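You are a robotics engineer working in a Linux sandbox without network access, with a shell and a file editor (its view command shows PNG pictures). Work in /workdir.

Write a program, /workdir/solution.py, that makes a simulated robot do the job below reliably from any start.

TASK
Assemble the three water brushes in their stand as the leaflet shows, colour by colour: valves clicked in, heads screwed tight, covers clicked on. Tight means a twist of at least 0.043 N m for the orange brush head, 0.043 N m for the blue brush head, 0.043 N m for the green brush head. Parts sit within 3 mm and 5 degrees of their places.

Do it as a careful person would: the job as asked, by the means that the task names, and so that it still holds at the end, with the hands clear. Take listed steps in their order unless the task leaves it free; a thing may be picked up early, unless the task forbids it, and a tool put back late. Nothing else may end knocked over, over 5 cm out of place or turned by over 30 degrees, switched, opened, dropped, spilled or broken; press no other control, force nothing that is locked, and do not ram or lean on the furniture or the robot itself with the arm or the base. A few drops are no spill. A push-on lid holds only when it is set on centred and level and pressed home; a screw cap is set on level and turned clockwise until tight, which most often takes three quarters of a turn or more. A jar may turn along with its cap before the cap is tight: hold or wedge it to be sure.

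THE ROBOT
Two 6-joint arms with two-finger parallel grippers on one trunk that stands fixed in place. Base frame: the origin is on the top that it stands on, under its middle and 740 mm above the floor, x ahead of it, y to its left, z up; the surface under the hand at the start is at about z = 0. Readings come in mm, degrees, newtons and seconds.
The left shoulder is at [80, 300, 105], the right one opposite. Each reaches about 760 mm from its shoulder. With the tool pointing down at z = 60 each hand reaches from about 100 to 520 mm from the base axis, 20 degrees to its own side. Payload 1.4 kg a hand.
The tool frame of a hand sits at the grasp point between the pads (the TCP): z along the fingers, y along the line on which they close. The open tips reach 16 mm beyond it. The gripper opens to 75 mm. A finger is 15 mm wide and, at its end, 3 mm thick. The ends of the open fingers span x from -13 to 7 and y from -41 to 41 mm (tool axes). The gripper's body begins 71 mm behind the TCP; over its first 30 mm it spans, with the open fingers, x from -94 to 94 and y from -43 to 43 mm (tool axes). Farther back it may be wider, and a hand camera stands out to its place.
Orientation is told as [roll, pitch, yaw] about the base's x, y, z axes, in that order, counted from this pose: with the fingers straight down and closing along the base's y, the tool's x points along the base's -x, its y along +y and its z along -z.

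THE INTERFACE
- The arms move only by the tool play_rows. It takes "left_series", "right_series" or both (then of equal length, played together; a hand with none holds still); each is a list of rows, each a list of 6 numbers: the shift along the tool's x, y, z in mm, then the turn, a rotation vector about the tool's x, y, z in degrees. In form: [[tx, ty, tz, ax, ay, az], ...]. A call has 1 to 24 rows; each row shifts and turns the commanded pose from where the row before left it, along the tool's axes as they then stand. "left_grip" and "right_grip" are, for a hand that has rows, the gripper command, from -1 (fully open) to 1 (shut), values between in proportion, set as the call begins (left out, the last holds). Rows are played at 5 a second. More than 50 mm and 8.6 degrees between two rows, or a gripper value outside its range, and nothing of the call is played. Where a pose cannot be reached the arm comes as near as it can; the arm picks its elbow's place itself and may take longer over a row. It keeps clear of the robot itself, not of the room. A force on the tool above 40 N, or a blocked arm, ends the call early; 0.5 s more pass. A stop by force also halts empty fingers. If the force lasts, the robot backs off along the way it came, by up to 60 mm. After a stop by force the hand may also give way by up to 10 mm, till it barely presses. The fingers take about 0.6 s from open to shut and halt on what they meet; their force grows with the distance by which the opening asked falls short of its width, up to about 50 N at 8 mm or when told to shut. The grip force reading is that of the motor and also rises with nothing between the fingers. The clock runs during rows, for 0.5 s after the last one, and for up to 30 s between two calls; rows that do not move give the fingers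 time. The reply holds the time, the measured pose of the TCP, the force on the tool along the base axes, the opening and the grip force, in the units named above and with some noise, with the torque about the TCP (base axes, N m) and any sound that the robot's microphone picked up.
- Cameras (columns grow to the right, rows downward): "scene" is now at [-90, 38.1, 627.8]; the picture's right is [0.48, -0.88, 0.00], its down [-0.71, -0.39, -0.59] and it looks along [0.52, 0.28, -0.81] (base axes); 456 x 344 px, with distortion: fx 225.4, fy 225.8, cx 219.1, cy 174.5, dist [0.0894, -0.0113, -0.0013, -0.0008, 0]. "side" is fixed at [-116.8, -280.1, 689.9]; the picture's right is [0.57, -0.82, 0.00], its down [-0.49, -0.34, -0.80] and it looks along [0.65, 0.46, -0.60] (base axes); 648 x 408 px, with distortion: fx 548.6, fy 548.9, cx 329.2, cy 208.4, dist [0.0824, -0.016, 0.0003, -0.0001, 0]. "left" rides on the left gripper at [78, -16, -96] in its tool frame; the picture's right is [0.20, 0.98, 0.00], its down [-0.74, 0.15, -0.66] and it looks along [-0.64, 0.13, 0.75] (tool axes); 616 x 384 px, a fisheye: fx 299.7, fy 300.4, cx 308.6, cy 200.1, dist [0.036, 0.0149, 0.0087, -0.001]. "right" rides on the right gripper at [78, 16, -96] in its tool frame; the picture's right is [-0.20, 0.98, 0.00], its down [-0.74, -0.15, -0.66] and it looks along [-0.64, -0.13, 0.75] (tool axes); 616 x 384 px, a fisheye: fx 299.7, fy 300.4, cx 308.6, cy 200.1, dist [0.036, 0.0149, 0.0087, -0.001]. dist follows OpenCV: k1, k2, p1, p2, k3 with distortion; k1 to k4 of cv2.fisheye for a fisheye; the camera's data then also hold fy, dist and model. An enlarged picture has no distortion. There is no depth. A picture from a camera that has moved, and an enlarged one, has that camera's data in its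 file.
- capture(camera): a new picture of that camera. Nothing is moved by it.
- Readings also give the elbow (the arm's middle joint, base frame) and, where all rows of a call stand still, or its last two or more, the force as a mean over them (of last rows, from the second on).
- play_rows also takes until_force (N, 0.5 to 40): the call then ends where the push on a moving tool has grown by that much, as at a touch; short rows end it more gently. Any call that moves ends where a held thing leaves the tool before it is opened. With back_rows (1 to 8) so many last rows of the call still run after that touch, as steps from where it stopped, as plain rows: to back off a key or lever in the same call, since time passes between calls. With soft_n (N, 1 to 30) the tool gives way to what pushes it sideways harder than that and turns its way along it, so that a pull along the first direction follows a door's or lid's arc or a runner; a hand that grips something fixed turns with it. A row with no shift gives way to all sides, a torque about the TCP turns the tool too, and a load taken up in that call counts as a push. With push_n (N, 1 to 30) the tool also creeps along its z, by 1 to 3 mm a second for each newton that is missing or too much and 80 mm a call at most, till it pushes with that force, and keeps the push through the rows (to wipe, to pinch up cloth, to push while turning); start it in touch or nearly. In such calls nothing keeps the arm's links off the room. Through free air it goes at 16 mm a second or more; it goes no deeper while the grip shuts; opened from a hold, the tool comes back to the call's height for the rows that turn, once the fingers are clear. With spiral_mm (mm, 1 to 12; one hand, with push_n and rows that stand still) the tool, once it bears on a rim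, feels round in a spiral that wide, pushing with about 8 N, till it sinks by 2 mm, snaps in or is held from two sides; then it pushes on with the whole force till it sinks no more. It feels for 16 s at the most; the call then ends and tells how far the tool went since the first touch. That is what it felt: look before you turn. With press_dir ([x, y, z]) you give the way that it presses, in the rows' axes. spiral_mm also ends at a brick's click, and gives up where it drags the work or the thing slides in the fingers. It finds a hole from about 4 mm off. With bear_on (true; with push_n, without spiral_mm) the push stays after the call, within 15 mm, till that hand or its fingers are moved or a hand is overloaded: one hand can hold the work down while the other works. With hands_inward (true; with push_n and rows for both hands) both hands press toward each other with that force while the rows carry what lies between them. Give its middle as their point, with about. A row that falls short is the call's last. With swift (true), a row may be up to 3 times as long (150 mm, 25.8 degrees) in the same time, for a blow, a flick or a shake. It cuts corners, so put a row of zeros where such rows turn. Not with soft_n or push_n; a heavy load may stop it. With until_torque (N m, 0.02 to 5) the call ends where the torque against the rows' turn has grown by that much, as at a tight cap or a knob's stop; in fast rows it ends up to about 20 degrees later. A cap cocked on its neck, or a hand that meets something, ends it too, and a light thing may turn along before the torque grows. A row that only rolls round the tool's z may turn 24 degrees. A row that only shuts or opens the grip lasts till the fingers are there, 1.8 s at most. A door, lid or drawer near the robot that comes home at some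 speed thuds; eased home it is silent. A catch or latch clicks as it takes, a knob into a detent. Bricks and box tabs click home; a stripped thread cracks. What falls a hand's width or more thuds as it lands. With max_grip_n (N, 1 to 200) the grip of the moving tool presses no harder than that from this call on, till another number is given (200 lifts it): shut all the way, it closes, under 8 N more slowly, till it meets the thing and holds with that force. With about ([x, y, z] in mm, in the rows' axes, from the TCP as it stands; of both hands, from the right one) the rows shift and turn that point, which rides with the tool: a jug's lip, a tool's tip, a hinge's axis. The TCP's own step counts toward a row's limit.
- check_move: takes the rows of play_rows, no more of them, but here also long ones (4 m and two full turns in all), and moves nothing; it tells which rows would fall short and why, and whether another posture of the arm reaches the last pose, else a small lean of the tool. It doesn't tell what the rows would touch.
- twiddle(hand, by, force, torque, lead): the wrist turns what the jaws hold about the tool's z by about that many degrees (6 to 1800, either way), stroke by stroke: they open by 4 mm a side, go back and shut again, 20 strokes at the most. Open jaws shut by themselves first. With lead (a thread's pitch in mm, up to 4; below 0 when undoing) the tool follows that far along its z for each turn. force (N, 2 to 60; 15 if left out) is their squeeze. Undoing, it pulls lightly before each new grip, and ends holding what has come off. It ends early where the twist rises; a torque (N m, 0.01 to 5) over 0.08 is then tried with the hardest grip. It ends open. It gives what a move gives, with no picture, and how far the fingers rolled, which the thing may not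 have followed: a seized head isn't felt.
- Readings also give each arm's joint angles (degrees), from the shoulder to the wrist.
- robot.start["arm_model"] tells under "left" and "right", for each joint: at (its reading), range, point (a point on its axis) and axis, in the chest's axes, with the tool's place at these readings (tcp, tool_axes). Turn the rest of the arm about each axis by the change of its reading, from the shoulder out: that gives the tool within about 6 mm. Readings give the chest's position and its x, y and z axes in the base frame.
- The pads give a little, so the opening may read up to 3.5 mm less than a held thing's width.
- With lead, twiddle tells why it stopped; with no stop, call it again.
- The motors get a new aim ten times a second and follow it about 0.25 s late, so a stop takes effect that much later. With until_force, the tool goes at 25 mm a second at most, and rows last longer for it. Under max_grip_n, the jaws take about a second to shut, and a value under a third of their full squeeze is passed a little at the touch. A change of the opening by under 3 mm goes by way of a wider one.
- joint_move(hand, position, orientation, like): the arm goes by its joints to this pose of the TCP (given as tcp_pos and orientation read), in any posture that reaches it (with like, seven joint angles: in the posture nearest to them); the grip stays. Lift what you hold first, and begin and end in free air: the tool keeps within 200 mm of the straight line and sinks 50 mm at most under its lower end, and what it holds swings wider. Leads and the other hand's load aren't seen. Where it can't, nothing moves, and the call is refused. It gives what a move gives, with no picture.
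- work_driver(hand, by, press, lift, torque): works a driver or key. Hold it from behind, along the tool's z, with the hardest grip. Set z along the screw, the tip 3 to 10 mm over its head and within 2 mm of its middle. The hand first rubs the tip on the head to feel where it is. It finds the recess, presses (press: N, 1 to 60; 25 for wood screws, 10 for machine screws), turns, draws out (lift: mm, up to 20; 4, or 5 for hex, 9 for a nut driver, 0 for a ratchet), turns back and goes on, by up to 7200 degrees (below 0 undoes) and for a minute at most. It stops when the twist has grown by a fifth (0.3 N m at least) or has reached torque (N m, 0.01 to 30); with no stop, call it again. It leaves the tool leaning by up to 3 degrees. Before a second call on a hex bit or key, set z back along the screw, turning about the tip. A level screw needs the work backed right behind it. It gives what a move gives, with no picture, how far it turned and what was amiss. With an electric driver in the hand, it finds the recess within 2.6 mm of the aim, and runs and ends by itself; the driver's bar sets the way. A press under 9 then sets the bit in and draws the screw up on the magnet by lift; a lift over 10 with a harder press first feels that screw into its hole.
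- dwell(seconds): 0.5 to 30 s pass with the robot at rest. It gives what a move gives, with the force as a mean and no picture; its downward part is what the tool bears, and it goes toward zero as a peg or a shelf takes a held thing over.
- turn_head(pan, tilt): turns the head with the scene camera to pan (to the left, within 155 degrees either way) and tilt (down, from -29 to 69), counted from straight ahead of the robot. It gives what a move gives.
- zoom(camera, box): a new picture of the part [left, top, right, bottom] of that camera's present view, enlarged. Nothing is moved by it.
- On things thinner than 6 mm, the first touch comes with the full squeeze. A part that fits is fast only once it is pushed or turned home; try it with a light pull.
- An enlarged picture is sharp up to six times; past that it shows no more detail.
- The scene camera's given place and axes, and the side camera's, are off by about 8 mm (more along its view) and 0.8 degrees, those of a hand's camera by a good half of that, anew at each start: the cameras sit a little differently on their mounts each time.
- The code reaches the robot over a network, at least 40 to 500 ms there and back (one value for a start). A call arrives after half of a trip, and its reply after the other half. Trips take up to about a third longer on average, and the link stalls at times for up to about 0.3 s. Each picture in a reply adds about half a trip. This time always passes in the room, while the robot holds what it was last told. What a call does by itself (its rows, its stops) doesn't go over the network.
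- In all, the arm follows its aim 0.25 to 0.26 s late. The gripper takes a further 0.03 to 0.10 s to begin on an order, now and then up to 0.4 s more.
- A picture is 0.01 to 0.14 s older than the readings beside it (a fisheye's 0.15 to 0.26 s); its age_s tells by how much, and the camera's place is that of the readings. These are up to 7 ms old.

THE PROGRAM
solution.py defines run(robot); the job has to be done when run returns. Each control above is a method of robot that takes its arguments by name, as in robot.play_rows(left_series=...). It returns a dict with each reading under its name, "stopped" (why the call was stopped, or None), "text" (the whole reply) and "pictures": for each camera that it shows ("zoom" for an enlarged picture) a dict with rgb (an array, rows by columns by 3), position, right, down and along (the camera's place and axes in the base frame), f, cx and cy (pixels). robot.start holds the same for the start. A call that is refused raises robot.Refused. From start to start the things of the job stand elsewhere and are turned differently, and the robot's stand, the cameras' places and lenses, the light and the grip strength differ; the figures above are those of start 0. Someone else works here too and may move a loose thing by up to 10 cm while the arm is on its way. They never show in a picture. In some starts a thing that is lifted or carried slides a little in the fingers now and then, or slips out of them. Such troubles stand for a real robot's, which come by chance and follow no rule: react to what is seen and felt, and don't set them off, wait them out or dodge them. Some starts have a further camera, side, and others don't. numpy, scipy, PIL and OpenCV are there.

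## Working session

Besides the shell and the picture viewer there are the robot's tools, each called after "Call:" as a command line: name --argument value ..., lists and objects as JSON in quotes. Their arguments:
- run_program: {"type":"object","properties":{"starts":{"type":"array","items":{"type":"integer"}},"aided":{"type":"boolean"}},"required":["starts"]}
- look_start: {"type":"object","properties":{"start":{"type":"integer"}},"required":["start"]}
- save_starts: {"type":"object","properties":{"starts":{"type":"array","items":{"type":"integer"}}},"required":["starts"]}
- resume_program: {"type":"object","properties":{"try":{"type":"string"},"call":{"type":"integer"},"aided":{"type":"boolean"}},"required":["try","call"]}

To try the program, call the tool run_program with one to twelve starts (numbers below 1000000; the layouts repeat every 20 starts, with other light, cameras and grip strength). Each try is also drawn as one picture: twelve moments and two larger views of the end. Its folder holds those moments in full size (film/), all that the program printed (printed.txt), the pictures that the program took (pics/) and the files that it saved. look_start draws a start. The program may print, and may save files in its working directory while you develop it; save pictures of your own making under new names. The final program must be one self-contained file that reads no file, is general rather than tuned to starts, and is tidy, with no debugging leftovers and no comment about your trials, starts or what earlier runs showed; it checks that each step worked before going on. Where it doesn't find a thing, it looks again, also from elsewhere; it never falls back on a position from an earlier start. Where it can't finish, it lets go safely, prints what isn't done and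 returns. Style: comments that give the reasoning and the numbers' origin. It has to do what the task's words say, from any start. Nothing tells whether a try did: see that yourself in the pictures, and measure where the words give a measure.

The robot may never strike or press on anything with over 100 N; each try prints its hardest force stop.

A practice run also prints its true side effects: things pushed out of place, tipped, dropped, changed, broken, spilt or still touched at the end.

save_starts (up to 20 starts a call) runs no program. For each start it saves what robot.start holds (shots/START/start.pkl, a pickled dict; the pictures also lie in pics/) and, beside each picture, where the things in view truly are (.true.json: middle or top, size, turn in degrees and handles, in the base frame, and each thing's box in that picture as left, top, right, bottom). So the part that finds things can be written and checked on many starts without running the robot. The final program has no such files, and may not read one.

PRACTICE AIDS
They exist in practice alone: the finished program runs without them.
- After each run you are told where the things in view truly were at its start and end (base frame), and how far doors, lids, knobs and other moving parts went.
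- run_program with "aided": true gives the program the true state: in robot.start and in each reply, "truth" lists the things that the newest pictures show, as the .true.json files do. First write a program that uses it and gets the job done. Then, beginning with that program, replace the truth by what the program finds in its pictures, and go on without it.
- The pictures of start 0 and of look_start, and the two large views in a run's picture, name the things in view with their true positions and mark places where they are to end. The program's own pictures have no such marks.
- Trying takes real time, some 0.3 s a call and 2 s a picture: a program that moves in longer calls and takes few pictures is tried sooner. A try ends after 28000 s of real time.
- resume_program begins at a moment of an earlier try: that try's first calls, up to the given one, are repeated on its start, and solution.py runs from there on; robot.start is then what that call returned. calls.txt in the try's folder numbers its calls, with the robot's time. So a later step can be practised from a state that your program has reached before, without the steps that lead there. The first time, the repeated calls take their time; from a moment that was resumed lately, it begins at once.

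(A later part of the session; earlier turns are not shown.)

```bash
cd /workdir; cat src/a_geom.py src/b_arm.py src/c_view.py
```

```text
import itertools

import cv2
import numpy as np
from scipy.optimize import least_squares
from scipy.spatial import ConvexHull
from scipy.spatial.transform import Rotation

UP = np.array([0.0, 0.0, 1.0])
TOOL_DOWN = np.diag([-1.0, 1.0, -1.0])  # the tool's axes at roll = pitch = yaw = 0


class Trouble(Exception):
    """A step did not work; the message says what was seen or felt."""


def unit(v):
    v = np.asarray(v, float)
    return v / (np.linalg.norm(v, axis=-1, keepdims=True) + 1e-12)


def turn(degrees):
    """Rotation matrix of a rotation vector."""
    return cv2.Rodrigues(np.radians(np.asarray(degrees, float)))[0]


def turn_of(matrix):
    """Rotation vector of a rotation matrix, in degrees."""
    return Rotation.from_matrix(matrix).as_rotvec(degrees=True)


def angle(a, b):
    return np.degrees(np.arccos(np.clip(unit(a) @ unit(b), -1, 1)))


def frame(position, axes=np.eye(3)):
    pose = np.eye(4)
    pose[:3, :3], pose[:3, 3] = axes, position
    return pose


def place(pose, points):
    return np.asarray(points, float) @ pose[:3, :3].T + pose[:3, 3]


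def shifted(pose, by):
    return frame(pose[:3, 3] + by, pose[:3, :3])


def nudged(pose, step):
    """The pose shifted by step[:3] and turned about its own origin by step[3:], in outer axes."""
    return frame(pose[:3, 3] + step[:3], turn(step[3:]) @ pose[:3, :3])


def gap(goal, pose):
    """The step that nudges pose on to goal."""
    return np.r_[goal[:3, 3] - pose[:3, 3], turn_of(goal[:3, :3] @ pose[:3, :3].T)]


def tool_axes(heading, pitch, roll=0.0):
    """Fingers towards heading and pitch degrees below level; the camera is beneath at roll 0."""
    return turn([0, 0, heading]) @ turn([0, pitch - 90, 0]) @ TOOL_DOWN @ turn([0, 0, roll])


def along(position, axis):
    """A pose whose z is the given axis: all that a round part needs."""
    z = unit(axis)
    x = unit(np.cross(np.eye(3)[np.argmin(abs(z))], z))
    return frame(position, np.c_[x, np.cross(z, x), z])


inverse = np.linalg.inv


# ---------------------------------------------------------------- the arm and its errors

JOINTS = [0, 1, 3, 4, 5, 6]  # of the seven readings the third stands for no joint


class Arm:
    """The left arm as its motors read it, and as it truly stands.

    The difference is a fixed offset in each joint, sag in shoulder and elbow, and the
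    camera's seat on its mount. Places are given in the frame of this corrected arm.
    """

    def __init__(self, start):
        model, chest = start["arm_model"]["left"], np.array(start["chest position"])
        self.zero = np.array(model["at"])[JOINTS]
        self.low, self.high = np.array(model["range"])[JOINTS].T
        self.points = np.array(model["point"])[JOINTS] + chest
        self.axes = unit(np.array(model["axis"])[JOINTS])
        axes = Rotation.from_matrix(np.array(model["tool_axes"]).T).as_matrix()
        self.tool = frame(np.array(model["tcp"]) + chest, axes)
        self.mount = inverse(read_pose(start)) @ camera_pose(start["pictures"]["left"])
        # The errors before any picture is taken: six joint offsets (degrees; the first is only a
        # choice of frame, the wrist's make up most of the 2 to 6 that the data sheet admits), sag
        # of shoulder and elbow (degrees per N m), the camera's shift (mm) and turn (degrees).
        self.expected = np.r_[np.zeros(6), 0.0, 0.22, np.zeros(6)]
        self.doubt = np.diag(np.r_[0.01, 0.6, 0.6, 5, 5, 5, 0.1, 0.12, 4, 4, 4, 0.5, 0.5, 0.5] ** 2)
        self.errors = self.expected.copy()
        # Upper arm upright, forearm level, fingers down: from here the links' sizes are read.
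        tool, points, _ = self.chain(np.array([0, 0, 90, 90, 90, 0]))
        self.square = points[:4]
        self.wrist_link = points[3, 2] - points[4, 2]
        self.wrist_centre = place(inverse(tool), points[3] - self.wrist_link * UP)

    def chain(self, q):
        """The tool's pose, and a point on and the axis of each joint."""
        axes, shift, points, joint_axes = np.eye(3), np.zeros(3), [], []
        for point, axis, by in zip(self.points, self.axes, q - self.zero):
            points.append(axes @ point + shift)
            joint_axes.append(axes @ axis)
            axes = axes @ turn(axis * by)
            shift = points[-1] - axes @ point
        return frame(shift, axes) @ self.tool, np.array(points), np.array(joint_axes)

    def bent(self, q, errors=None):
        """True joint angles for read ones. The links' masses (kg) are guesses that the sag scales."""
        errors = self.errors if errors is None else errors
        tool, points, axes = self.chain(q)
        middles = np.vstack([(points[1:4] + points[2:5]) / 2, points[5], place(tool, [-40, 0, -90])])
        weights = 9.81e-3 * np.array([1.2, 1.0, 0.45, 0.4, 0.7])
        true = q + errors[:6]
        for j in (1, 2):
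            moment = weights[j - 1:] @ (middles[j - 1:] - points[j])
            true[j] += errors[5 + j] * (moment[0] * axes[j, 1] - moment[1] * axes[j, 0])
        return true

    def true_pose(self, q, errors=None):
        return self.chain(self.bent(q, errors))[0]

    def camera(self, errors=None):
        """The camera's pose in the tool frame."""
        return nudged(self.mount, (self.errors if errors is None else errors)[8:])

    def closed_form(self, pose):
        """Joint angles for an arm whose three pitch axes are exactly parallel, elbow up."""
        base, shoulder, elbow, wrist = self.square
        fingers, centre = pose[:3, 2], place(pose, self.wrist_centre)
        bearing = np.arctan2(centre[1] - base[1], centre[0] - base[0])
        out, left = np.array([np.cos(bearing), np.sin(bearing), 0]), np.array([-np.sin(bearing), np.cos(bearing), 0])
        # In the arm's plane, as complex numbers: outward + i * upward.
        way = complex(fingers @ out, fingers[2])
        span = complex((centre - base) @ out - (shoulder - base)[0], centre[2] - shoulder[2])
        span -= self.wrist_link * way / abs(way)
        upper, fore = (complex(v[0], v[2]) for v in (elbow - shoulder, wrist - elbow))
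        cosine = (abs(span) ** 2 - abs(upper) ** 2 - abs(fore) ** 2) / (2 * abs(upper * fore))
        if abs(cosine) > 1:
            return None
        bend = np.arccos(cosine)
        lean = -np.angle(span / (abs(upper) + abs(fore) * np.exp(-1j * bend)) / upper)
        fold = bend + np.angle(fore / upper)
        yaw_axis = unit(np.cross(left, fingers))
        q = np.degrees([-bearing, lean, fold + np.pi / 2, np.angle(np.exp(-1j * (lean + fold)) / way),
                        np.arccos(np.clip(-fingers @ left, -1, 1)),
                        np.arctan2(yaw_axis @ pose[:3, 1], yaw_axis @ pose[:3, 0])])
        return q

    def solve(self, pose):
        """Joint angles at which the chain has this pose; None if it is too far away."""
        q = self.closed_form(pose)
        again = None if q is None else self.closed_form(self.chain(q)[0])
        return None if again is None else 2 * q - again

    def reach(self, pose, slack=-5):
        """Read joint angles that truly put the tool there and keep slack degrees from the stops."""
        true = self.solve(pose)
        if true is None:
            return None
        q = true - self.errors[:6]
        q = q + true - self.bent(q)
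        return q if self.slack(q) > slack else None

    def slack(self, q):
        """Degrees to the nearest joint stop; the elbow is straight at 14 degrees."""
        return min((q - self.low).min(), (self.high - q).min(), q[2] + self.errors[2] - 16)


def read_pose(reply):
    axes = Rotation.from_euler("xyz", reply["left_orientation"], degrees=True).as_matrix()
    return frame(reply["left_tcp_pos"], axes @ TOOL_DOWN)


def camera_pose(picture):
    axes = np.c_[picture["right"], picture["down"], picture["along"]]
    return frame(picture["position"], Rotation.from_matrix(axes).as_matrix())


# ---------------------------------------------------------------- pictures and edges

def finger_corners(opening, side):
    """One finger in the tool frame: a plate that widens and thickens towards its root."""
    return np.array([[x, side * (opening / 2 + y), z] for x, y, z in (
        (7, 0, 16), (7, 3, 16), (-4.3, 0, 16), (-4.3, 3, 16), (7, 7.8, -11.3), (-52, 0, -38),
        (7, 0, -60), (7, 23, -45), (7, 26, -60), (-94, 0, -55), (-94, 26, -55))], float)


class View:
    """A picture of the hand camera, and where that camera truly stood."""

    def __init__(self, picture, arm, q, opening):
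        self.rgb = picture["rgb"]
        self.size = np.array(self.rgb.shape[1::-1])
        self.focal = np.array([picture["f"], picture.get("fy", picture["f"])])
        self.centre = np.array([picture["cx"], picture["cy"]])
        self.fisheye = picture["dist"] if picture.get("model") == "fisheye" else None
        # The camera's place is told with more digits than the tool's, so the angles come from it.
        exact = arm.solve(camera_pose(picture) @ inverse(arm.mount))
        self.q = q if exact is None else exact
        self.opening = opening
        self.locate(arm)
        self.pixels = cv2.GaussianBlur(self.rgb.astype(np.float32), (0, 0), 0.7)
        self.field = None
        palm = [[x, y, z] for x in (7, -94) for y in (-65, 65) for z in (-60, -90)]
        fingers = [finger_corners(opening, side) for side in (-1, 1)]
        self.hand = [ConvexHull(corners).equations for corners in [palm] + [f[:7] for f in fingers] + [f[4:] for f in fingers]]

    def locate(self, arm):
        self.tool = arm.true_pose(self.q)
        self.pose = self.tool @ arm.camera()

    @property
    def eye(self):
        return self.pose[:3, 3]

    def project(self, points):
        p = (np.asarray(points, float) - self.eye) @ self.pose[:3, :3]
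        if self.fisheye is None:
            return p[..., :2] / np.maximum(p[..., 2:], 1.0) * self.focal + self.centre
        radius = np.hypot(p[..., :1], p[..., 1:2]) + 1e-9
        return p[..., :2] / radius * self.warp(np.arctan2(radius, p[..., 2:])) * self.focal + self.centre

    def warp(self, theta):
        return theta * np.polyval(np.r_[self.fisheye[::-1], 1.0], theta * theta)

    def ray(self, pixel):
        p = (np.asarray(pixel, float) - self.centre) / self.focal
        if self.fisheye is not None:
            thetas, radius = np.linspace(0, 1.45, 300), np.linalg.norm(p) + 1e-9
            p = p / radius * np.tan(np.interp(radius, self.warp(thetas), thetas))
        return self.pose[:3, :3] @ unit(np.r_[p, 1.0])

    def on_level(self, pixel, height):
        ray = self.ray(pixel)
        return self.eye + ray * (height - self.eye[2]) / min(ray[2], -1e-3)

    def shows(self, points):
        """Which points lie in the picture and are not behind the hand, or within 0.7 mm of that."""
        uv = self.project(points)
        shown = ((uv > 3) & (uv < self.size - 4)).all(-1)
        points, eye = place(inverse(self.tool), points), place(inverse(self.tool), self.eye)
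        for faces in self.hand:
            # The sight line, from 0 at the point to 1 at the eye, is cut down to what is inside all faces.
            out, rate = points @ faces[:, :3].T + faces[:, 3] - 0.7, (eye - points) @ faces[:, :3].T
            cut = -out / (rate + 1e-9)
            shown &= np.where(rate < 0, cut, 0).max(1).clip(0) > np.where(rate >= 0, cut, 1).min(1).clip(max=1)
        return shown

    def match(self, uv, normals, blur):
        """How well edges of the picture run through these pixels across these normals, from 0 to 1."""
        if self.field is None:
            tones = shade_blind(cv2.GaussianBlur(self.pixels, (0, 0), 0.8))
            gx, gy = cv2.Sobel(tones, -1, 1, 0), cv2.Sobel(tones, -1, 0, 1)
            # Edge directions as doubled angles, so that dark-to-light and light-to-dark agree.
            field = np.dstack([(gx * gx - gy * gy).sum(2), 2 * (gx * gy).sum(2)])
            strength = np.linalg.norm(field, axis=2)
            # Measured against the strongest edge near by, a faint edge counts nearly as a bold one.
            self.field = field / (cv2.dilate(strength, np.ones((5, 5))) + 0.02)[..., None]
        found = cv2.remap(cv2.GaussianBlur(self.field, (0, 0), blur), uv.astype(np.float32), None, cv2.INTER_LINEAR)
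        doubled = np.c_[normals[:, 0] ** 2 - normals[:, 1] ** 2, 2 * normals.prod(1)].astype(np.float32)
        return np.sqrt(np.maximum(np.einsum("snk,nk->sn", found, doubled), 0))

    def edges(self, uv, normals, reach):
        """For each point the distance along its normal to an edge, and whether that is a clear one."""
        steps = np.arange(-reach - 1, reach + 1.01, 0.5)
        profile = 0
        for aside in (-2, -1, 0, 1, 2):  # five lines side by side average the grain out
            at = (uv + aside * normals[:, ::-1] * [1, -1])[:, None] + steps[:, None] * normals[:, None]
            profile = profile + cv2.remap(self.pixels, at.astype(np.float32), None, cv2.INTER_CUBIC,
                                          borderMode=cv2.BORDER_REPLICATE) / 5
        tones, steps = shade_blind(profile), steps[2:-2]
        contrast = np.linalg.norm(tones[:, 3:-1] - tones[:, 1:-3], axis=2)
        # The edge is chosen by contrast but placed by plain slope, which favours neither side.
        slope = np.linalg.norm(profile[:, 2:] - profile[:, :-2], axis=2)
        peak = (slope[:, 1:-1] >= slope[:, :-2]) & (slope[:, 1:-1] >= slope[:, 2:])
        best = np.argmax(peak * np.sqrt(contrast) * np.exp(-(steps / reach) ** 2), axis=1)
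        row = np.arange(len(uv))
        before, top, after = (slope[row, best + k] for k in range(3))
        distance = steps[best] + 0.25 * (before - after) / np.minimum(before - 2 * top + after, -1e-6)
        return distance, peak[row, best] & (contrast[row, best] > 0.02)


def shade_blind(pixels):
    """Log colours with brightness halved: shadows and highlights then count for less than hue."""
    tones = np.log(np.maximum(pixels, 0) + 20)
    return tones - 0.5 * tones.mean(-1, keepdims=True)


class Fit:
    """A shape's pose, found by pulling its outline on to the edges in a view.

    spread is the covariance of the guess (a step as in nudged). Results: pose, its covariance
    spread, and support, the share of the outline in view that lies on an edge.
    """

    def __init__(self, view, shape, guess, spread, hidden=None):
        self.view, self.shape, self.hidden, self.guess = view, shape, hidden, guess
        self.root = np.linalg.cholesky(spread + 1e-9 * np.eye(6))
        self.pose, self.spread, self.support = guess, spread, 0.0
        state = self.search()
        for window in (4, 3, 2, 2):
            uv, normals, motion, weight = self.trace(state)
            if weight.sum() < 8:
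                self.support = 0.0
                return
            slope = np.einsum("nk,nks->ns", normals, motion)
            miss, clear = view.edges(uv, normals, window)
            step = np.zeros(6)
            for _ in range(5):
                # Neighbouring points err alike, so each counts as good to a pixel only.
                trust = weight * clear / (1 + ((miss - slope @ step) * 4 / window) ** 2)
                normal = slope.T @ (trust[:, None] * slope) + np.eye(6)
                step = np.linalg.solve(normal, slope.T @ (trust * miss) - state)
            state = state + step
            self.support = np.average(clear & (abs(miss - slope @ step) < 1.2), weights=weight)
        self.pose, self.spread = nudged(guess, self.root @ state), self.root @ inverse(normal) @ self.root.T

    def trace(self, state):
        """The visible outline's pixels and normals, how they move with the state, and their weights."""
        pose, view = nudged(self.guess, self.root @ state), self.view
        points, tangents, visible = self.shape.outline(pose, view.eye)
        visible = visible & view.shows(points)
        if self.hidden is not None:
            visible &= ~self.hidden(points, view.eye)
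        points, arms = points[visible], points[visible] - pose[:3, 3]
        uv = view.project(points)
        way = (view.project(points + 0.1 * tangents[visible]) - uv) * 10
        moves = [0.1 * axis for axis in np.eye(3)] + [np.radians(0.1) * np.cross(axis, arms) for axis in np.eye(3)]
        motion = np.stack([view.project(points + move) - uv for move in moves], 2) * 10 @ self.root
        # Points that crowd closer than four pixels share one vote.
        return uv, unit(way)[:, ::-1] * [-1, 1], motion, np.minimum(np.linalg.norm(way, axis=1) / 4, 1)

    def search(self):
        """Tries poses all over the spread on blurred edges, then narrows in round the best ones."""
        random = np.random.default_rng(0)
        states, blur = random.normal(size=(3000, 6)) * np.linspace(0, 1.6, 3000)[:, None], None
        while True:
            uv, normals, motion, weight = self.trace(np.zeros(6) if blur is None or blur > 1.5 else states[0])
            if weight.sum() < 8:
                return np.zeros(6)
            origin = np.zeros(6) if blur is None or blur > 1.5 else states[0]
            slope = np.einsum("nk,nks->ns", normals, motion)
            swing = slope.T @ (weight[:, None] * slope) / weight.sum()
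            blur = max(np.sqrt(np.trace(swing)) / 5, 2.5) if blur is None else blur * 0.7
            moved = uv + ((states - origin) @ motion.reshape(-1, 6).T).reshape(len(states), -1, 2)
            score = self.view.match(moved, normals, blur) @ weight / weight.sum() - 0.003 * (states ** 2).sum(1)
            order = np.argsort(-score)
            if blur < 0.7:
                return states[order[0]]
            best = []
            for k in order[:600]:  # the twelve best that differ by more than the blur
                if len(best) < 12 and all((states[k] - b) @ swing @ (states[k] - b) > blur ** 2 for b in best):
                    best.append(states[k])
            scatter = np.linalg.cholesky(inverse(3 * swing / blur ** 2 + 4 * np.eye(6)))
            states = np.vstack([best, np.tile(best, (120, 1)) + random.normal(size=(120 * len(best), 6)) @ scatter.T])


def spread_of(mm, degrees, axes=np.eye(3), lever=np.zeros(3)):
    """Covariance of a pose that may shift along axes and turn about a point lever from its origin."""
    effect = np.kron(np.eye(2), axes)
    effect[:3, 3:] = np.radians(np.cross(lever, axes.T).T)
    return effect @ np.diag(np.r_[np.ones(3) * mm, np.ones(3) * degrees] ** 2) @ effect.T
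```

```bash
cd /workdir; cat src/d_shapes.py src/e_calib.py src/f_hand.py
```

```text
# ---------------------------------------------------------------- the kit's shapes
# All sizes are in mm and were measured in enlarged pictures of the kit.

COLOURS = ("orange", "blue", "green")


class Stand:
    """A wooden block on a black plate. Its frame: middle of the top, y towards the labels."""

    LENGTH, WIDTH, BLOCK, HEIGHT, PITCH, HOLE, LABEL = 184.0, 44.0, 31.3, 40.0, 65.0, 7.6, 15.5
    PLATE = (200.0, 70.0)
    HOLES = np.array([[-PITCH, 0, 0], [0, 0, 0], [PITCH, 0, 0]])

    def __init__(self):
        edges = [self.rectangle([0, 0, 0], self.LENGTH, self.WIDTH, 3, False),
                 self.rectangle([0, 0, -self.BLOCK], self.LENGTH, self.WIDTH, 4, True)]
        around = np.linspace(0, 2 * np.pi, 24, endpoint=False)
        radial = np.c_[np.cos(around), np.sin(around), 0 * around]
        for hole in self.HOLES:
            edges.append(np.c_[hole + self.HOLE * radial, 2 * np.cross(UP, radial), 0 * radial + UP])
            edges.append(self.rectangle(hole + [0, self.LABEL, 0.3], 28, 8, 2.5, False))
        self.points, self.tangents, self.faces = np.split(np.vstack(edges), 3, axis=1)

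    @staticmethod
    def rectangle(middle, length, width, spacing, on_walls):
        rows = []
        for way, out, size, depth in (([1, 0, 0], [0, 1, 0], length, width), ([0, 1, 0], [1, 0, 0], width, length)):
            for side in (np.array(out), -np.array(out)):
                for s in np.linspace(-1, 1, int(size / spacing)) * (size / 2 - 1.5):
                    rows.append(np.r_[middle + side * depth / 2 + s * np.array(way), spacing * np.array(way),
                                      side if on_walls else UP])
        return np.array(rows)

    def outline(self, pose, eye):
        points, axes = place(pose, self.points), pose[:3, :3]
        return points, self.tangents @ axes.T, (unit(eye - points) * (self.faces @ axes.T)).sum(1) > 0.12


class Round:
    """A turned part. Its frame: middle of the end that goes down, z up along its axis.

    sides are (from, to, radius, radius) pieces of its wall. rings are (height, radius) edges
    round it; the ones in mouths are openings in its top.
    """

    def __init__(self, sides, rings, mouths=()):
        self.sides = np.array(sides, float)
        self.length, self.radius = self.sides[:, 1].max(), self.sides[:, 2:].max()
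        self.flanks = np.array([[a + s * (b - a), ra + s * (rb - ra), (rb - ra) / (b - a), side]
                                for a, b, ra, rb in sides for side in (-1, 1) if b - a > 1.5
                                for s in (np.arange(int((b - a) / 0.8)) + 1) / (int((b - a) / 0.8) + 1)])
        self.rings = np.array([[h, r, t, (h, r) in mouths] for h, r in list(rings) + list(mouths)
                               for t in np.linspace(0, 2 * np.pi, int(8 * r), endpoint=False)])

    def outline(self, pose, eye):
        eye = place(inverse(pose), eye)
        bearing, off_axis = np.arctan2(eye[1], eye[0]), np.hypot(eye[0], eye[1]) + 1e-6
        h, r, taper, side = self.flanks.T
        grazing = (r + taper * (eye[2] - h)) / off_axis
        t = bearing + side * np.arccos(np.clip(grazing, -1, 1))
        flank = np.c_[r * np.cos(t), r * np.sin(t), h], 0.8 * np.c_[taper * np.cos(t), taper * np.sin(t), 1 + 0 * t]
        h, r, t, mouth = self.rings.T
        ring = np.c_[r * np.cos(t), r * np.sin(t), h], 0.8 * np.c_[-np.sin(t), np.cos(t), 0 * t]
        points, tangents = np.vstack([flank[0], ring[0]]), np.vstack([flank[1], ring[1]])
        visible = ~self.blocks(points, eye, -0.08)
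        visible[:len(grazing)] &= abs(grazing) < 0.9
        visible[len(grazing):] = np.where(mouth, eye[2] > h + 0.2 * off_axis, visible[len(grazing):])
        return place(pose, points), tangents @ pose[:3, :3].T, visible

    def blocks(self, points, eye, margin):
        """Whether the part stands between points and eye, all in the part's own frame."""
        way = eye - points
        way[:, 2] += 1e-6
        nearest = -(points[:, :2] * way[:, :2]).sum(1) / ((way[:, :2] ** 2).sum(1) + 1e-9)
        blocked = np.zeros(len(points), bool)
        for a, b, ra, rb in self.sides:
            ends = np.sort([(h - points[:, 2]) / way[:, 2] for h in (a - margin, b + margin)], axis=0)
            ends = np.clip(ends, 0, 1)
            at = points + np.clip(nearest, *ends)[:, None] * way
            inside = np.hypot(at[:, 0], at[:, 1]) < np.interp(at[:, 2], [a, b], [ra, rb]) + margin
            blocked |= inside & (ends[1] > ends[0])
        return blocked


class Fingers:
    """The outline of the wide open fingertips, in the tool frame."""

    def __init__(self, opening):
        outer = [(7, 3.35, 14), (7, 7.75, -11.3), (7, 14.7, -28)]
        inner = [(6.5, 0.1, 16), (-4.25, 0.1, 16), (-27.2, 0.1, -10)]
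        rows = []
        for side, line in itertools.product((-1, 1), (outer, inner)):
            line = (np.array(line) + [0, opening / 2, 0]) * [1, side, 1]
            for a, b in zip(line, line[1:]):
                rows += [np.r_[a + s * (b - a), (b - a) / 20] for s in np.linspace(0.12, 0.88, 16)]
        self.points, self.tangents = np.split(np.array(rows), 2, axis=1)

    def outline(self, pose, eye):
        return place(pose, self.points), self.tangents @ pose[:3, :3].T, np.ones(len(self.points), bool)


STAND = Stand()
BARREL = Round([(0, 84, 7.57, 7.57), (84, 95.6, 7.5, 7.5), (95.6, 96, 7.5, 7.1), (96, 103.5, 5.6, 5.6), (103.5, 104, 5.6, 5.1)],
               [(0.6, 7.57), (45.4, 7.57), (79.7, 7.57), (84, 7.57), (95.6, 7.5), (96, 5.6), (103.5, 5.6)], [(103.5, 3.72)])
VALVE = Round([(0, 12.4, 3.5, 3.5), (12.4, 14.4, 5.3, 5.3), (14.4, 23, 4, 4), (23, 24, 4, 3)],
              [(0, 3.5), (12.4, 5.3), (14.4, 5.3), (14.4, 4), (23, 4), (24, 3)])
HEAD = Round([(0, 22.4, 8, 8), (22.4, 23.4, 8, 7.2), (23.4, 34.5, 5.9, 5.9), (34.5, 47, 5.9, 2.3)],
             [(0, 8), (23.4, 5.9)])
COVER = Round([(0, 47.2, 8.45, 8.45)], [(0, 8.45), (44, 8.45), (47.2, 8.45)])


# ---------------------------------------------------------------- calibration on the stand

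def seat_camera(hand):
    """Finds how the camera sits on the hand, from where it sees the open fingertips."""
    arm, tool = hand.arm, hand.pose
    view = hand.zoom(place(tool, [[7, side * hand.opening / 2, 0] for side in (-1, 1)]), 15)
    view.hand = []
    lever = view.eye - tool[:3, 3]
    fit = Fit(view, Fingers(hand.opening), view.tool, spread_of(4, 0.5, lever=lever))
    if fit.support < 0.6:
        return False
    arm.errors[8:] = arm.expected[8:] = gap(inverse(fit.pose) @ view.pose, arm.mount)
    effect = np.kron(np.eye(2), tool[:3, :3].T)
    effect[:3, 3:] = tool[:3, :3].T @ np.radians(np.cross(np.eye(3), lever).T)
    arm.doubt[8:, 8:] = effect @ (fit.spread + spread_of(0.3, 0.2)) @ effect.T
    return True


def calibrate(arm, sightings, stand):
    """Sets the arm's errors so that all sightings of the stand agree, and gives the stand's pose.

    A sighting is (read joint angles, the camera's pose, a Fit of the stand from there).
    """
    measured = []
    for q, camera, fit in sightings:
        # Play in the joints moves the camera by about 0.5 mm and 0.12 degrees from pose to pose.
        spread = fit.spread + spread_of(0.5, 0.12, lever=camera[:3, 3] - fit.pose[:3, 3])
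        measured.append((q, camera, fit.pose, inverse(np.linalg.cholesky(spread))))

    trust = inverse(np.linalg.cholesky(arm.doubt))

    def misses(x):
        errors, pose = x[:14], nudged(stand, np.r_[x[14:17], 0, 0, x[17]])
        rows = [weight @ gap(camera @ inverse(arm.true_pose(q, errors) @ arm.camera(errors)) @ pose, seen)
                for q, camera, seen, weight in measured]
        return np.concatenate(rows + [trust @ (errors - arm.expected), x[14:] / 30])

    best = least_squares(misses, np.r_[arm.errors, np.zeros(4)], loss="soft_l1", f_scale=2.0, max_nfev=15)
    arm.errors = best.x[:14]
    return nudged(stand, np.r_[best.x[14:17], 0, 0, best.x[17]]), best.fun[:6 * len(measured)]


# ---------------------------------------------------------------- moving the hand

def hand_points(opening, mount):
    """Points (x, y, z, radius) that cover fingers, palm, wrist and camera, in the tool frame."""
    rows = []
    for side in (-1, 1):
        corners = finger_corners(opening, side)
        for a, b in ((0, 2), (1, 3), (0, 6), (1, 4), (4, 7), (7, 8), (2, 5), (5, 9), (3, 10), (8, 10), (4, 10), (0, 9)):
            steps = 2 + int(np.linalg.norm(corners[a] - corners[b]) / 7)
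            rows += [np.r_[p, 0] for p in np.linspace(corners[a], corners[b], steps)]
    rows += [[x, y, -72, 12] for x in np.linspace(-84, -3, 6) for y in np.linspace(-40, 40, 5)]
    rows += [[-44, 0, z, 48] for z in (-115, -155, -195)]
    # The camera is a 24 mm cube behind its lens, on a stalk.
    rows += [np.r_[place(mount, [x, y, z]), 5] for x in (-9, 9) for y in (-9, 9) for z in (-21, -3)]
    rows += [[x, -12, -108, 9] for x in (10, 25, 40, 55, 70)]
    return np.array(rows, float)


class Hand:
    """The left hand. aim is the pose the motors were last told, in their own reckoning."""

    def __init__(self, robot):
        self.robot, self.arm = robot, Arm(robot.start)
        self.note(robot.start)
        self.aim, self.lead = read_pose(robot.start), np.zeros(6)
        self.wide = self.view(robot.start["pictures"]["left"])

    def note(self, reply):
        self.reply, self.opening = reply, reply["left_opening"]
        q = np.array(reply["left_joint angles"])[JOINTS]
        exact = self.arm.solve(read_pose(reply))
        self.q = q if exact is None else exact

    @property
    def pose(self):
        return self.arm.true_pose(self.q)

    def points(self, opening=None):
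        return hand_points(self.opening if opening is None else opening, self.arm.mount)

    def view(self, picture):
        return View(picture, self.arm, self.q, self.opening)

    def look(self):
        self.wide = self.view(self.robot.capture(camera="left")["pictures"]["left"])
        return self.wide

    def zoom(self, points, margin):
        """An enlarged view that takes in these points, with margin mm to spare."""
        wide = self.wide
        wide.q = self.q
        wide.locate(self.arm)
        uv = wide.project(points)
        spare = margin * wide.focal[0] / np.linalg.norm(points - wide.eye, axis=1).min()
        half = np.clip(np.ptp(uv, axis=0).max() / 2 + spare, 50, 180)  # 50: six times, as sharp as it gets
        middle = np.clip((uv.min(0) + uv.max(0)) / 2, half, wide.size - half)
        box = [int(x) for x in np.r_[middle - half, middle + half]]
        return self.view(self.robot.zoom(camera="left", box=box)["pictures"]["zoom"])

    def play(self, aims, **options):
        """Takes the aim through these poses, a row each. False if the robot stopped short."""
        for first in range(0, len(aims), 24):
            rows = []
            for aim in aims[first:first + 24]:
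                step = inverse(self.aim) @ aim
                rows.append(np.r_[step[:3, 3], turn_of(step[:3, :3])].tolist())
                self.aim = aim
            self.note(self.robot.play_rows(left_series=rows, **options))
            short = "out of reach" in self.reply["text"]
            if self.reply["stopped"] or short or "push_n" in options:
                self.aim = read_pose(self.reply)  # the robot has set its aim anew
            if self.reply["stopped"] or short:
                return False
        return True

    def grip(self, opening, force=200):
        self.play([self.aim] * 2, left_grip=float(np.clip(1 - opening / 37.5, -1, 1)), max_grip_n=force)

    def aims(self, poses, pace):
        """Rows of at most pace mm and 7 degrees from the present aim through these poses."""
        aims = [self.aim]
        for pose in poses:
            start, step = aims[-1], gap(pose, aims[-1])
            count = int(max(np.linalg.norm(step[:3]) / pace, np.linalg.norm(step[3:]) / 7)) + 1
            aims += [nudged(start, step * (k + 1) / count) for k in range(count)]
        return aims[1:]

    def follow(self, path):
        """Goes through these read joint angles."""
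        aims = self.aims([self.arm.chain(q)[0] for q in path], 35)
        if not self.play(aims + aims[-1:]):
            raise Trouble(f"the arm stopped on its way ({self.reply['stopped'] or 'out of reach'})")

    def slide(self, goal, pace=8.0, **options):
        """Goes straight to a true pose nearby, keeping whatever lead the aim has over the tool."""
        q = self.arm.reach(goal)
        if q is None:
            raise Trouble("the arm does not reach there")
        aims = self.aims([nudged(self.aim, gap(self.arm.chain(q)[0], read_pose(self.reply)))], pace)
        return self.play(aims + aims[-1:], **options)

    def arrive(self, goal, point=(0, 0, 0), within=(0.5, 1.0), tries=6, run_up=15 * UP):
        """Brings a point of the tool to where goal puts it, within (level, upright) mm.

        Small steps make the joints stick and jump by millimetres, but a run-up that eases out
        ends alike each time, to about 0.5 mm. So the run-up is repeated with a better aim.
        """
        q = self.arm.reach(goal)
        if q is None:
            raise Trouble("the arm does not reach there")
        for attempt in range(tries):
            aim = nudged(self.arm.chain(q)[0], self.lead)
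            rise = self.aims([shifted(aim, run_up)], 6)
            if not self.play(rise + rise[-1:] * 2 + [shifted(aim, run_up * left) for left in EASE]):
                raise Trouble(f"the arm stopped on its way ({self.reply['stopped'] or 'out of reach'})")
            self.lead += (0.6 if attempt else 0.9) * (gap(aim, read_pose(self.reply)) - self.lead)
            miss = place(goal, point) - place(self.pose, point)
            if np.hypot(*miss[:2]) < within[0] and abs(miss[2]) < within[1]:
                return True
        return False


EASE = np.array([11, 7.8, 5.4, 3.6, 2.4, 1.5, 0.9, 0.5, 0.25, 0.1, 0]) / 15  # share of a run-up left after each row
```

```bash
cd /workdir; cat src/g_room.py src/z_dev.py e1.py mk.sh res.sh dev.py
```

```text
# ---------------------------------------------------------------- what stands where

class Thing:
    """A part of a brush, and where it was last seen."""

    def __init__(self, colour, kind, shape):
        self.colour, self.kind, self.shape, self.pose = colour, kind, shape, None

    def __str__(self):
        return f"{self.colour} {self.kind}"

    def middle(self):
        return place(self.pose, [0, 0, self.shape.length / 2])


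class Room:
    """The things on the board, as obstacles."""

    def __init__(self):
        self.stand = None
        self.things = {(colour, kind): Thing(colour, kind, shape) for colour in COLOURS
                       for kind, shape in (("barrel", BARREL), ("valve", VALVE), ("head", HEAD), ("cover", COVER))}

    @property
    def floor(self):
        """The board's height; before the stand is found, that of the table with a board on it."""
        return 10.0 if self.stand is None else self.stand[2, 3] - Stand.HEIGHT

    def clearance(self, points, apart=()):
        """How far balls (x, y, z, radius) keep from everything but the things in apart."""
        at, radii = points[..., :3], points[..., 3]
        distance = at[..., 2] - self.floor
        if self.stand is not None:
            local = place(inverse(self.stand), at)
            for half, top in (((Stand.LENGTH / 2, Stand.WIDTH / 2), 0), (np.divide(Stand.PLATE, 2), -Stand.BLOCK)):
                outside = np.concatenate([abs(local[..., :2]) - half, local[..., 2:] - top], -1)
                distance = np.minimum(distance, np.linalg.norm(np.maximum(outside, 0), axis=-1)
                                      + np.minimum(outside.max(-1), 0))
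        for thing in self.things.values():
            if thing.pose is not None and thing not in apart:
                local = place(inverse(thing.pose), at)
                length = thing.shape.length + (BRISTLES if thing.kind == "head" else 0)
                out = np.hypot(local[..., 0], local[..., 1]) - thing.shape.radius
                beyond = abs(local[..., 2] - length / 2) - length / 2
                distance = np.minimum(distance, np.hypot(np.maximum(out, 0), np.maximum(beyond, 0))
                                      + np.minimum(np.maximum(out, beyond), 0))
        return (distance - radii).min()

    def hiding(self, apart=(), also=()):
        """A test of which points the things, and the (shape, pose) pairs in also, hide from an eye."""
        blockers = [(t.shape, t.pose) for t in self.things.values() if t.pose is not None and t not in apart]

        def hidden(points, eye):
            blocked = np.zeros(len(points), bool)
            for shape, pose in blockers + list(also):
                back = inverse(pose)
                blocked |= shape.blocks(place(back, points), place(back, eye), 0.8)
            return blocked
        return hidden


BRISTLES = 17.0


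def carried(pose, points):
    return np.c_[place(pose, points[:, :3]), points[:, 3]]


def route(arm, room, start, goal, points, apart=(), margin=18.0):
    """Joint angles from start to goal, with shoulder and elbow raised as little as keeps clear."""
    def clear(path):
        return min(room.clearance(carried(arm.true_pose(q), points), apart) for q in path)

    def leg(a, b):
        return list(np.linspace(a, b, int(abs(b - a).max() / 3) + 2)[1:])

    def raised(q, by):
        return np.r_[q[0], q[1] - 0.6 * by, max(q[2] - by, min(q[2], 30)), q[3:]]

    least = [min(margin, clear([q]) - 1) for q in (start, goal)]
    for a, b in sorted(itertools.product((0, 6, 12, 20, 30), repeat=2), key=sum):
        rise, level, sink = leg(start, raised(start, a)), leg(raised(start, a), raised(goal, b)), leg(raised(goal, b), goal)
        if clear(level) >= min(margin, max(least) + a + b) and clear(rise) >= least[0] and clear(sink) >= least[1]:
            return rise + level + sink
    raise Trouble("there is no clear way for the arm")


import pickle
np.set_printoptions(precision=2,suppress=True,linewidth=200)
LOG=open('log.txt','w')
def P(*a): print(*a,file=LOG,flush=True)
KEEP=[]
_note=Hand.note
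def note(s,r):
    _note(s,r)
    extra=[l for l in r['text'].split('\n') if l and not l.startswith(('time_s','left_','right_','chest','head pan','left joints allow'))]
    P('   .',r['time_s'],r['stopped'] or '',s.pose[:3,3],'lead',(s.aim[:3,3]-np.array(r['left_tcp_pos'])).round(1) if hasattr(s,'aim') else '','F',r['left_contact_force'],r['left_wrist_torque'],'g',r['left_opening'],r['left_gripper_force'],' | '.join(extra)[:400])
Hand.note=note
def keep(v,tag='',**k):
    KEEP.append(dict(rgb=v.rgb,focal=v.focal,centre=v.centre,fisheye=v.fisheye,q=v.q,opening=v.opening,pose=v.pose,tool=v.tool,tag=tag,**k)); P('pic',len(KEEP)-1,tag); return v
def save(**k): pickle.dump(dict(k,pics=KEEP),open('keep.pkl','wb'))
def truthy(room):
    T={'barrel':dict(blue=(721,129),orange=(721,189),green=(721,249)),'valve':dict(orange=(335,130),green=(335,190),blue=(335,250)),
       'head':dict(green=(270,130),blue=(270,190),orange=(270,250)),'cover':dict(blue=(205,130),orange=(205,190),green=(205,250))}
    W=room.stand@inverse(frame([485,180,49]))
    for (c,k),t in room.things.items():
        x,y=T[k][c]; t.pose=W@(along([x+52,y,22],[-1,0,0]) if k=='barrel' else frame([x,y,10 if k=='valve' else 9]))
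def sight_pose(arm,target,axes,distance,beyond=18):
    cam=arm.camera(); ray=axes@cam[:3,:3]@turn([beyond,0,0])@UP
    return frame(target-distance*ray-axes@cam[:3,3],axes)
CAL=[(-10,66,0,230),(-55,60,0,210),(40,58,0,210),(-80,45,180,240),(-75,58,0,200),(0,45,0,220),(-30,55,45,210),(-5,50,-50,210)]
def devcal(hand,room):
    arm=hand.arm; S=[]; room.stand=frame([485,180,49]); truthy(room); P('seat',seat_camera(hand),arm.errors)
    for i,(h,p,r,d) in enumerate(CAL):
        pose=sight_pose(arm,room.stand[:3,3],tool_axes(h,p,r),d); q=arm.reach(pose,2)
        if q is None or room.clearance(carried(pose,hand.points()))<25: P('skip',i); continue
        hand.follow(route(arm,room,hand.q,q,hand.points(),margin=40)); v=keep(hand.look(),'cal')
        f=Fit(v,STAND,room.stand,spread_of(15,4))
        pass
        if f.support>.75: S.append((v.q,v.pose,f)); room.stand,res=calibrate(arm,S,room.stand); truthy(room); P('cal',f.support,arm.errors,room.stand[:3,3],res.std())
        else: P('cal failed',f.support)

def state(hand,room,**k): return repr(dict(errors=hand.arm.errors.round(4).tolist(),mount=hand.arm.mount.round(6).tolist(),stand=room.stand.round(6).tolist(),things={key:t.pose.round(6).tolist() for key,t in room.things.items() if t.pose is not None},**k))
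def other(hand,cam,Q,half,tag=''):
    c=hand.robot.start['pictures'].get(cam) or hand.robot.capture(camera=cam)['pictures'][cam]
    X=(np.array(Q)-c['position'])@np.c_[c['right'],c['down'],c['along']]; x=X[:2]/X[2]; u=x*(1+c['dist'][0]*(x@x))*c['f']+[c['cx'],c['cy']]
    z=hand.robot.zoom(camera=cam,box=[int(u[0]-half),int(u[1]-half),int(u[0]+half),int(u[1]+half)])['pictures']['zoom']
    KEEP.append(dict(rgb=z['rgb'],tag=tag,plain=True)); P('pic',len(KEEP)-1,cam,tag)

import base64,copy
CK={}; RESUME=None
class Counted:
    def __init__(s,r): s.r=r; s.n=0; s.start=r.start; s.Refused=r.Refused
    def __getattr__(s,k):
        def f(**a):
            s.n+=1; return getattr(s.r,k)(**a)
        return f
def checkpoint(name,hand,room,**k):
    hand.look(); st=dict(hand.robot.start); st['pictures']={c:dict(p,rgb=p['rgb'] if c=='left' else None) for c,p in st['pictures'].items()}
    CK[name]=copy.deepcopy(dict(n=hand.robot.n,start=st,arm=hand.arm.__dict__,hand={a:b for a,b in hand.__dict__.items() if a not in('robot','arm','wide')},stand=room.stand,
        things={key:{a:b for a,b in t.__dict__.items() if a!='shape'} for key,t in room.things.items()},k=k))
    for p in CK[name]['hand']['reply'].get('pictures',{}).values(): p['rgb']=None
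    pickle.dump(CK,open('ckpt.pkl','wb')); P('CHECKPOINT',name,hand.robot.n)
def begin(robot):
    robot=Counted(robot); room=Room()
    if RESUME is None: return Hand(robot),room,None
    c=pickle.loads(base64.b64decode(RESUME)); robot.start=c['start']; robot.n=c['n']; hand=Hand(robot); hand.arm.__dict__.update(c['arm']); hand.__dict__.update(c['hand']); room.stand=c['stand']
    for key,d in c['things'].items(): room.things[key].__dict__.update(d)
    return hand,room,c['k']
CORNER=np.array([7.,0,16])
def travel(hand,room,pose,extra=None,apart=()):
    q=hand.arm.reach(pose,1)
    if q is None: raise Trouble('unreachable')
    pts=hand.points() if extra is None else np.vstack([hand.points(),extra])
    hand.follow(route(hand.arm,room,hand.q,q,pts,apart))
def barrel_grasp(t,yaw,pitch):
    ax=-t.pose[:3,2]; R=tool_axes(np.degrees(np.arctan2(ax[1],ax[0]))+yaw,pitch)
    return frame(place(t.pose,[0,0,98.5])-7*UP-R@CORNER,R)
def see_lying(hand,room,t,reach=6):
    v=hand.zoom(place(t.pose,[[0,0,104],[0,0,0]]),14)
    f=Fit(v,BARREL,t.pose,spread_of([3,3,1.5],[.4,.4,2],lever=t.pose[:3,2]*90),room.hiding([t]))
    keep(v,f'lying {f.support:.2f}',items=[('BARREL',f.pose)]); P('lying',f.support,gap(f.pose,t.pose),place(f.pose,[0,0,91.5])); t.pose=f.pose
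def pick_barrel(hand,room,t):
    arm=hand.arm; best=None
    for yaw in sorted(range(-30,31,2),key=abs):
        for pitch in range(50,33,-1):
            G=barrel_grasp(t,yaw,pitch); H=shifted(G,[0,0,27]); qs=[arm.reach(x,3) for x in (G,H)]
            if all(q is not None and q[2]>27 for q in qs):
                c=room.clearance(carried(G,hand.points(30)),[t])
                if c>3: best=(yaw,pitch,c)
                break
        if best: break
    P('plan',best); yaw,pitch,_=best
    hand.grip(28)
    travel(hand,room,shifted(barrel_grasp(t,yaw,pitch),[0,0,27])); see_lying(hand,room,t)
    hand.arrive(shifted(barrel_grasp(t,yaw,pitch),[0,0,12]),CORNER,(1.5,2)); see_lying(hand,room,t,3)
    P('arrived',hand.arrive(barrel_grasp(t,yaw,pitch),CORNER,(1,1))); see_lying(hand,room,t,3)
    hand.grip(0,10 if yaw else 200); keep(hand.zoom(place(t.pose,[[0,0,104],[0,0,0]]),14),'shut')
    if hand.opening>17: raise Trouble('posts')
    hand.slide(shifted(hand.pose,[-3,0,18]),4); hand.grip(0); hand.slide(shifted(hand.pose,[-15,0,15]))
    R=tool_axes(0,pitch); hold=along(CORNER+R.T@[98.5,0,7],R.T@[-1,0,0]); return hold
def see_held(hand,room,t,hold,v=None,reach=3):
    T=hand.pose; pose=T@hold
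    v=v or hand.zoom(place(pose,[[0,0,0],[0,0,t.shape.length]]),14); T=v.tool; pose=T@hold
    f=Fit(v,t.shape,pose,spread_of([1.5,.4,1.5],[1,4,1],T[:3,:3],place(T,CORNER)-pose[:3,3]))
    new=inverse(T)@f.pose; P('held',f.support,gap(new,hold),np.sqrt(np.diag(f.spread))); return new,v,f
def over(room,k,hold,h,R):
    a=R@hold[:3,2]; w=np.cross(a,UP); R=turn(unit(w)*angle(a,UP))@R
    return frame(place(room.stand,Stand.HOLES[k])+h*UP-R@hold[:3,3],R)
def barrel_over(hand,room,t,k):
    hold=pick_barrel(hand,room,t); t.pose=None
    hold,v,f=see_held(hand,room,t,hold); keep(v,'held',items=[('BARREL',f.pose)])
    R=tool_axes(-80,45,180)
    extra=np.c_[place(hold,[[0,0,z] for z in range(6,100,10)]),np.full(10,8)]
    travel(hand,room,over(room,k,hold,25,R),extra); keep(hand.look(),'wide')
    for h in (10,4,4,4,4,4):
        hole=place(room.stand,Stand.HOLES[k])
        v=hand.zoom(np.array([hole+[-60,0,0],hole+[60,0,0]]),10)
        hold,v,f=see_held(hand,room,t,hold,v)
        g=Fit(v,STAND,room.stand,spread_of([1.5,1.5,1],.25),room.hiding(also=[(BARREL,f.pose)])); room.stand=g.pose
        keep(v,f'over {f.support:.2f} {g.support:.2f}',items=[('BARREL',f.pose),('STAND',g.pose)])
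        miss=f.pose[:3,3]-place(g.pose,Stand.HOLES[k]); P('miss',miss,angle(f.pose[:3,2],g.pose[:3,2]))
        if np.hypot(*miss[:2])<.6 and miss[2]<5.5: break
        hand.arrive(over(room,k,hold,h,R),hold[:3,3],(.5,1.5),3)
    return hold
GRASP=dict(valve=(17.0,2.5),head=(6,5),cover=(14,5))
def upright_grasp(t,heading,pitch,pose=None):
    pose=t.pose if pose is None else pose
    h,inset=GRASP[t.kind]; R=tool_axes(heading,pitch); f=turn([0,0,heading])[:,0]
    return frame(place(pose,[0,0,h])-inset*f-R@CORNER,R)
def see_standing(hand,room,t,mm=(3,3,1),extra=[]):
    v=hand.zoom(place(t.pose,[[0,0,0],[0,0,t.shape.length]]),12); h0=room.hiding([t],extra)
    hid=(lambda p,e:h0(p,e)|(p[:,2]<t.pose[2,3]+12)) if t.kind=='valve' and t.pose[2,3]<60 else h0
    f=Fit(v,t.shape,t.pose,spread_of(mm,.5),hid)
    keep(v,f'{t.kind} {f.support:.2f}',items=[(t.kind.upper(),f.pose)]); P('standing',f.support,gap(f.pose,t.pose),np.sqrt(np.diag(f.spread))); t.pose=f.pose
def pick_upright(hand,room,t,heading,pitch,force=200):
    hand.grip(2*t.shape.radius+14); up=t.shape.length-GRASP[t.kind][0]+(BRISTLES if t.kind=='head' else 0)
    travel(hand,room,shifted(upright_grasp(t,heading,pitch),[0,0,up+10])); see_standing(hand,room,t)
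    hand.arrive(shifted(upright_grasp(t,heading,pitch),[0,0,10]),CORNER,(1.5,2.5)); see_standing(hand,room,t,(2,2,1))
    P('arrived',hand.arrive(upright_grasp(t,heading,pitch),CORNER,(.8,.8))); see_standing(hand,room,t,(1,1,.7))
    hand.grip(0,force); hold=inverse(hand.pose)@t.pose; t.pose=None
    hand.slide(shifted(hand.pose,[0,0,25]),4)
    hold,v,f=see_held(hand,room,t,hold); keep(v,f'held {f.support:.2f}',items=[(t.kind.upper(),f.pose)]); P('hold',hold[:3,3],hold[:3,2]); return hold
def onto(target,hold,R):
    a=R@hold[:3,2]; w=np.cross(a,UP); R=turn(unit(w)*angle(a,UP))@R
    return frame(target-R@hold[:3,3],R)
def see_both(hand,room,t,hold,b,mm=(1.5,1.5,.7)):
    top=place(b.pose,[0,0,b.shape.length]); T=hand.pose
    v=hand.zoom(np.array([top-25*UP,top,place(T@hold,[0,0,min(t.shape.length,25)])]),8)
    hold,v,f=see_held(hand,room,t,hold,v)
    g=Fit(v,b.shape,b.pose,spread_of(mm,.4,lever=b.pose[:3,2]*b.shape.length),room.hiding([b],[(t.shape,f.pose)])); b.pose=g.pose
    keep(v,f'both {f.support:.2f} {g.support:.2f}',items=[(t.kind.upper(),f.pose),(b.kind.upper(),g.pose)])
    miss=f.pose[:3,3]-place(g.pose,[0,0,b.shape.length]); P('miss',miss,angle(f.pose[:3,2],g.pose[:3,2]),'top',place(g.pose,[0,0,b.shape.length])); return hold,miss
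def align(hand,room,t,hold,b,heading,pitch,hs=(10,4,4,4)):
    R=tool_axes(heading,pitch); top=lambda:place(b.pose,[0,0,b.shape.length+(BRISTLES if b.kind=='head' else 0)])
    extra=np.c_[place(hold,[[0,0,z] for z in np.linspace(6,t.shape.length-4,5)]),np.full(5,t.shape.radius)]
    travel(hand,room,onto(top()+(hs[0]+12)*UP,hold,R),extra); keep(hand.look(),'wide')
    for h in hs:
        hold,miss=see_both(hand,room,t,hold,b)
        if np.hypot(*miss[:2])<.6 and h==hs[-1] and miss[2]<h+2+(BRISTLES if b.kind=='head' else 0): break
        hand.arrive(onto(top()+h*UP,hold,R),hold[:3,3],(.5,1.5),2)
    return hold
def down(hand): return (read_pose(hand.reply)[:3,:3].T@hand.arm.chain(hand.q)[0][:3,:3]@hand.pose[:3,:3].T@-UP).tolist()
def held_wide(hand,room,t,hold):
    T=hand.pose; v=hand.zoom(place(T,[CORNER]),28); T=v.tool; c=place(hold,[0,0,93]); best=None
    for a in (-24,-12,0,12,24):
        h=frame(c)@frame([0,0,0],turn([0,a,0]))@frame(-c)@hold; pose=T@h
        f=Fit(v,t.shape,pose,spread_of([1.5,.4,1.5],[1,4,1],T[:3,:3],place(T,c)-pose[:3,3]))
        if best is None or f.support>best.support: best=f
    new=inverse(T)@best.pose; a=np.degrees(np.arctan2(new[0,2],-new[2,2])); P('HELD',round(best.support,2),'angle',round(a,1),'h93',place(new,[0,0,93]),hand.opening); keep(v,f'{a:.1f} {best.support:.2f}',items=[('BARREL',best.pose)]); return new
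#!/bin/bash
cat /workdir/src/[a-z]_*.py "$@" > /workdir/solution.py
#!/bin/bash
# res.sh rundir name exp.py...
d=$1; n=$2; shift 2
cat /workdir/src/[a-z]_*.py "$@" > /workdir/solution.py
python - <<PY
import pickle,base64
c=pickle.load(open('/workdir/runs/$d/ckpt.pkl','rb'))['$n']
open('/workdir/solution.py','a').write('\nRESUME=%r\n'%base64.b64encode(pickle.dumps(c)))
print('call',c['n'])
PY
"offline helpers"
import glob,pickle,numpy as np,cv2
np.set_printoptions(precision=2,suppress=True,linewidth=200)
for f in sorted(glob.glob('/workdir/src/[a-y]_*.py')): exec(compile(open(f).read(),f,'exec'))
from kin import load
from mont import mont,rundir
def oldview(c,arm): return View(c,arm,np.array(c['r']['left_joint angles'])[JOINTS],c['r']['left_opening'])
def draw(v,items,scale=1,hidden=None,mask=False):
    im=np.ascontiguousarray(v.rgb[:,:,::-1])
    if mask: im=im.copy(); im[cv2.morphologyEx(v.hand,cv2.MORPH_GRADIENT,np.ones((3,3)))>0]=(255,255,0)
    im=cv2.resize(im,None,fx=scale,fy=scale,interpolation=cv2.INTER_CUBIC)
    for k,(sh,pose) in enumerate(items):
        P,T,ok=sh.outline(pose,v.eye); ok=ok&v.shows(P)
        if hidden: ok&=~hidden(P,v.eye)
        for u in v.project(P[ok]): cv2.circle(im,tuple(np.round(((u+.5)*scale-.5)*16).astype(int)),14,[(255,0,255),(0,255,255),(0,0,255)][k%3],-1,cv2.LINE_AA,4)
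    return np.ascontiguousarray(im[::-1,::-1])
def kept(n,st=None):
    d=glob.glob(f'/workdir/runs/{int(n):03d}_*' if st is None else f'/workdir/runs/{int(n):03d}_start{st}')[0]
    K=pickle.load(open(d+'/keep.pkl','rb')); return K
class _A:
    def __init__(s,d): s.d=d; s.mount=np.eye(4)
    def solve(s,*a): return None
    def true_pose(s,q): return s.d['tool']
    def camera(s): return inverse(s.d['tool'])@s.d['pose']
def view_of(d):
    pic=dict(rgb=d['rgb'],f=d['focal'][0],fy=d['focal'][1],cx=d['centre'][0],cy=d['centre'][1],position=d['pose'][:3,3],right=d['pose'][:3,0],down=d['pose'][:3,1],along=d['pose'][:3,2])
    if d['fisheye'] is not None: pic.update(model='fisheye',dist=d['fisheye'])
    return View(pic,_A(d),d['q'],d['opening'])
def show(K,idx,cols=3,size=(560,560),path='/workdir/v/a.png'):
    ims=[]
    for i in idx:
        d=K['pics'][i]; ims.append(np.ascontiguousarray(d['rgb'][:,:,::-1]) if d.get('plain') else draw(view_of(d),[(globals()[n],p) for n,p in d.get('items',[])]))
    mont(ims,cols,size,path,labels=[f"{i} {K['pics'][i]['tag']}" for i in idx])
```

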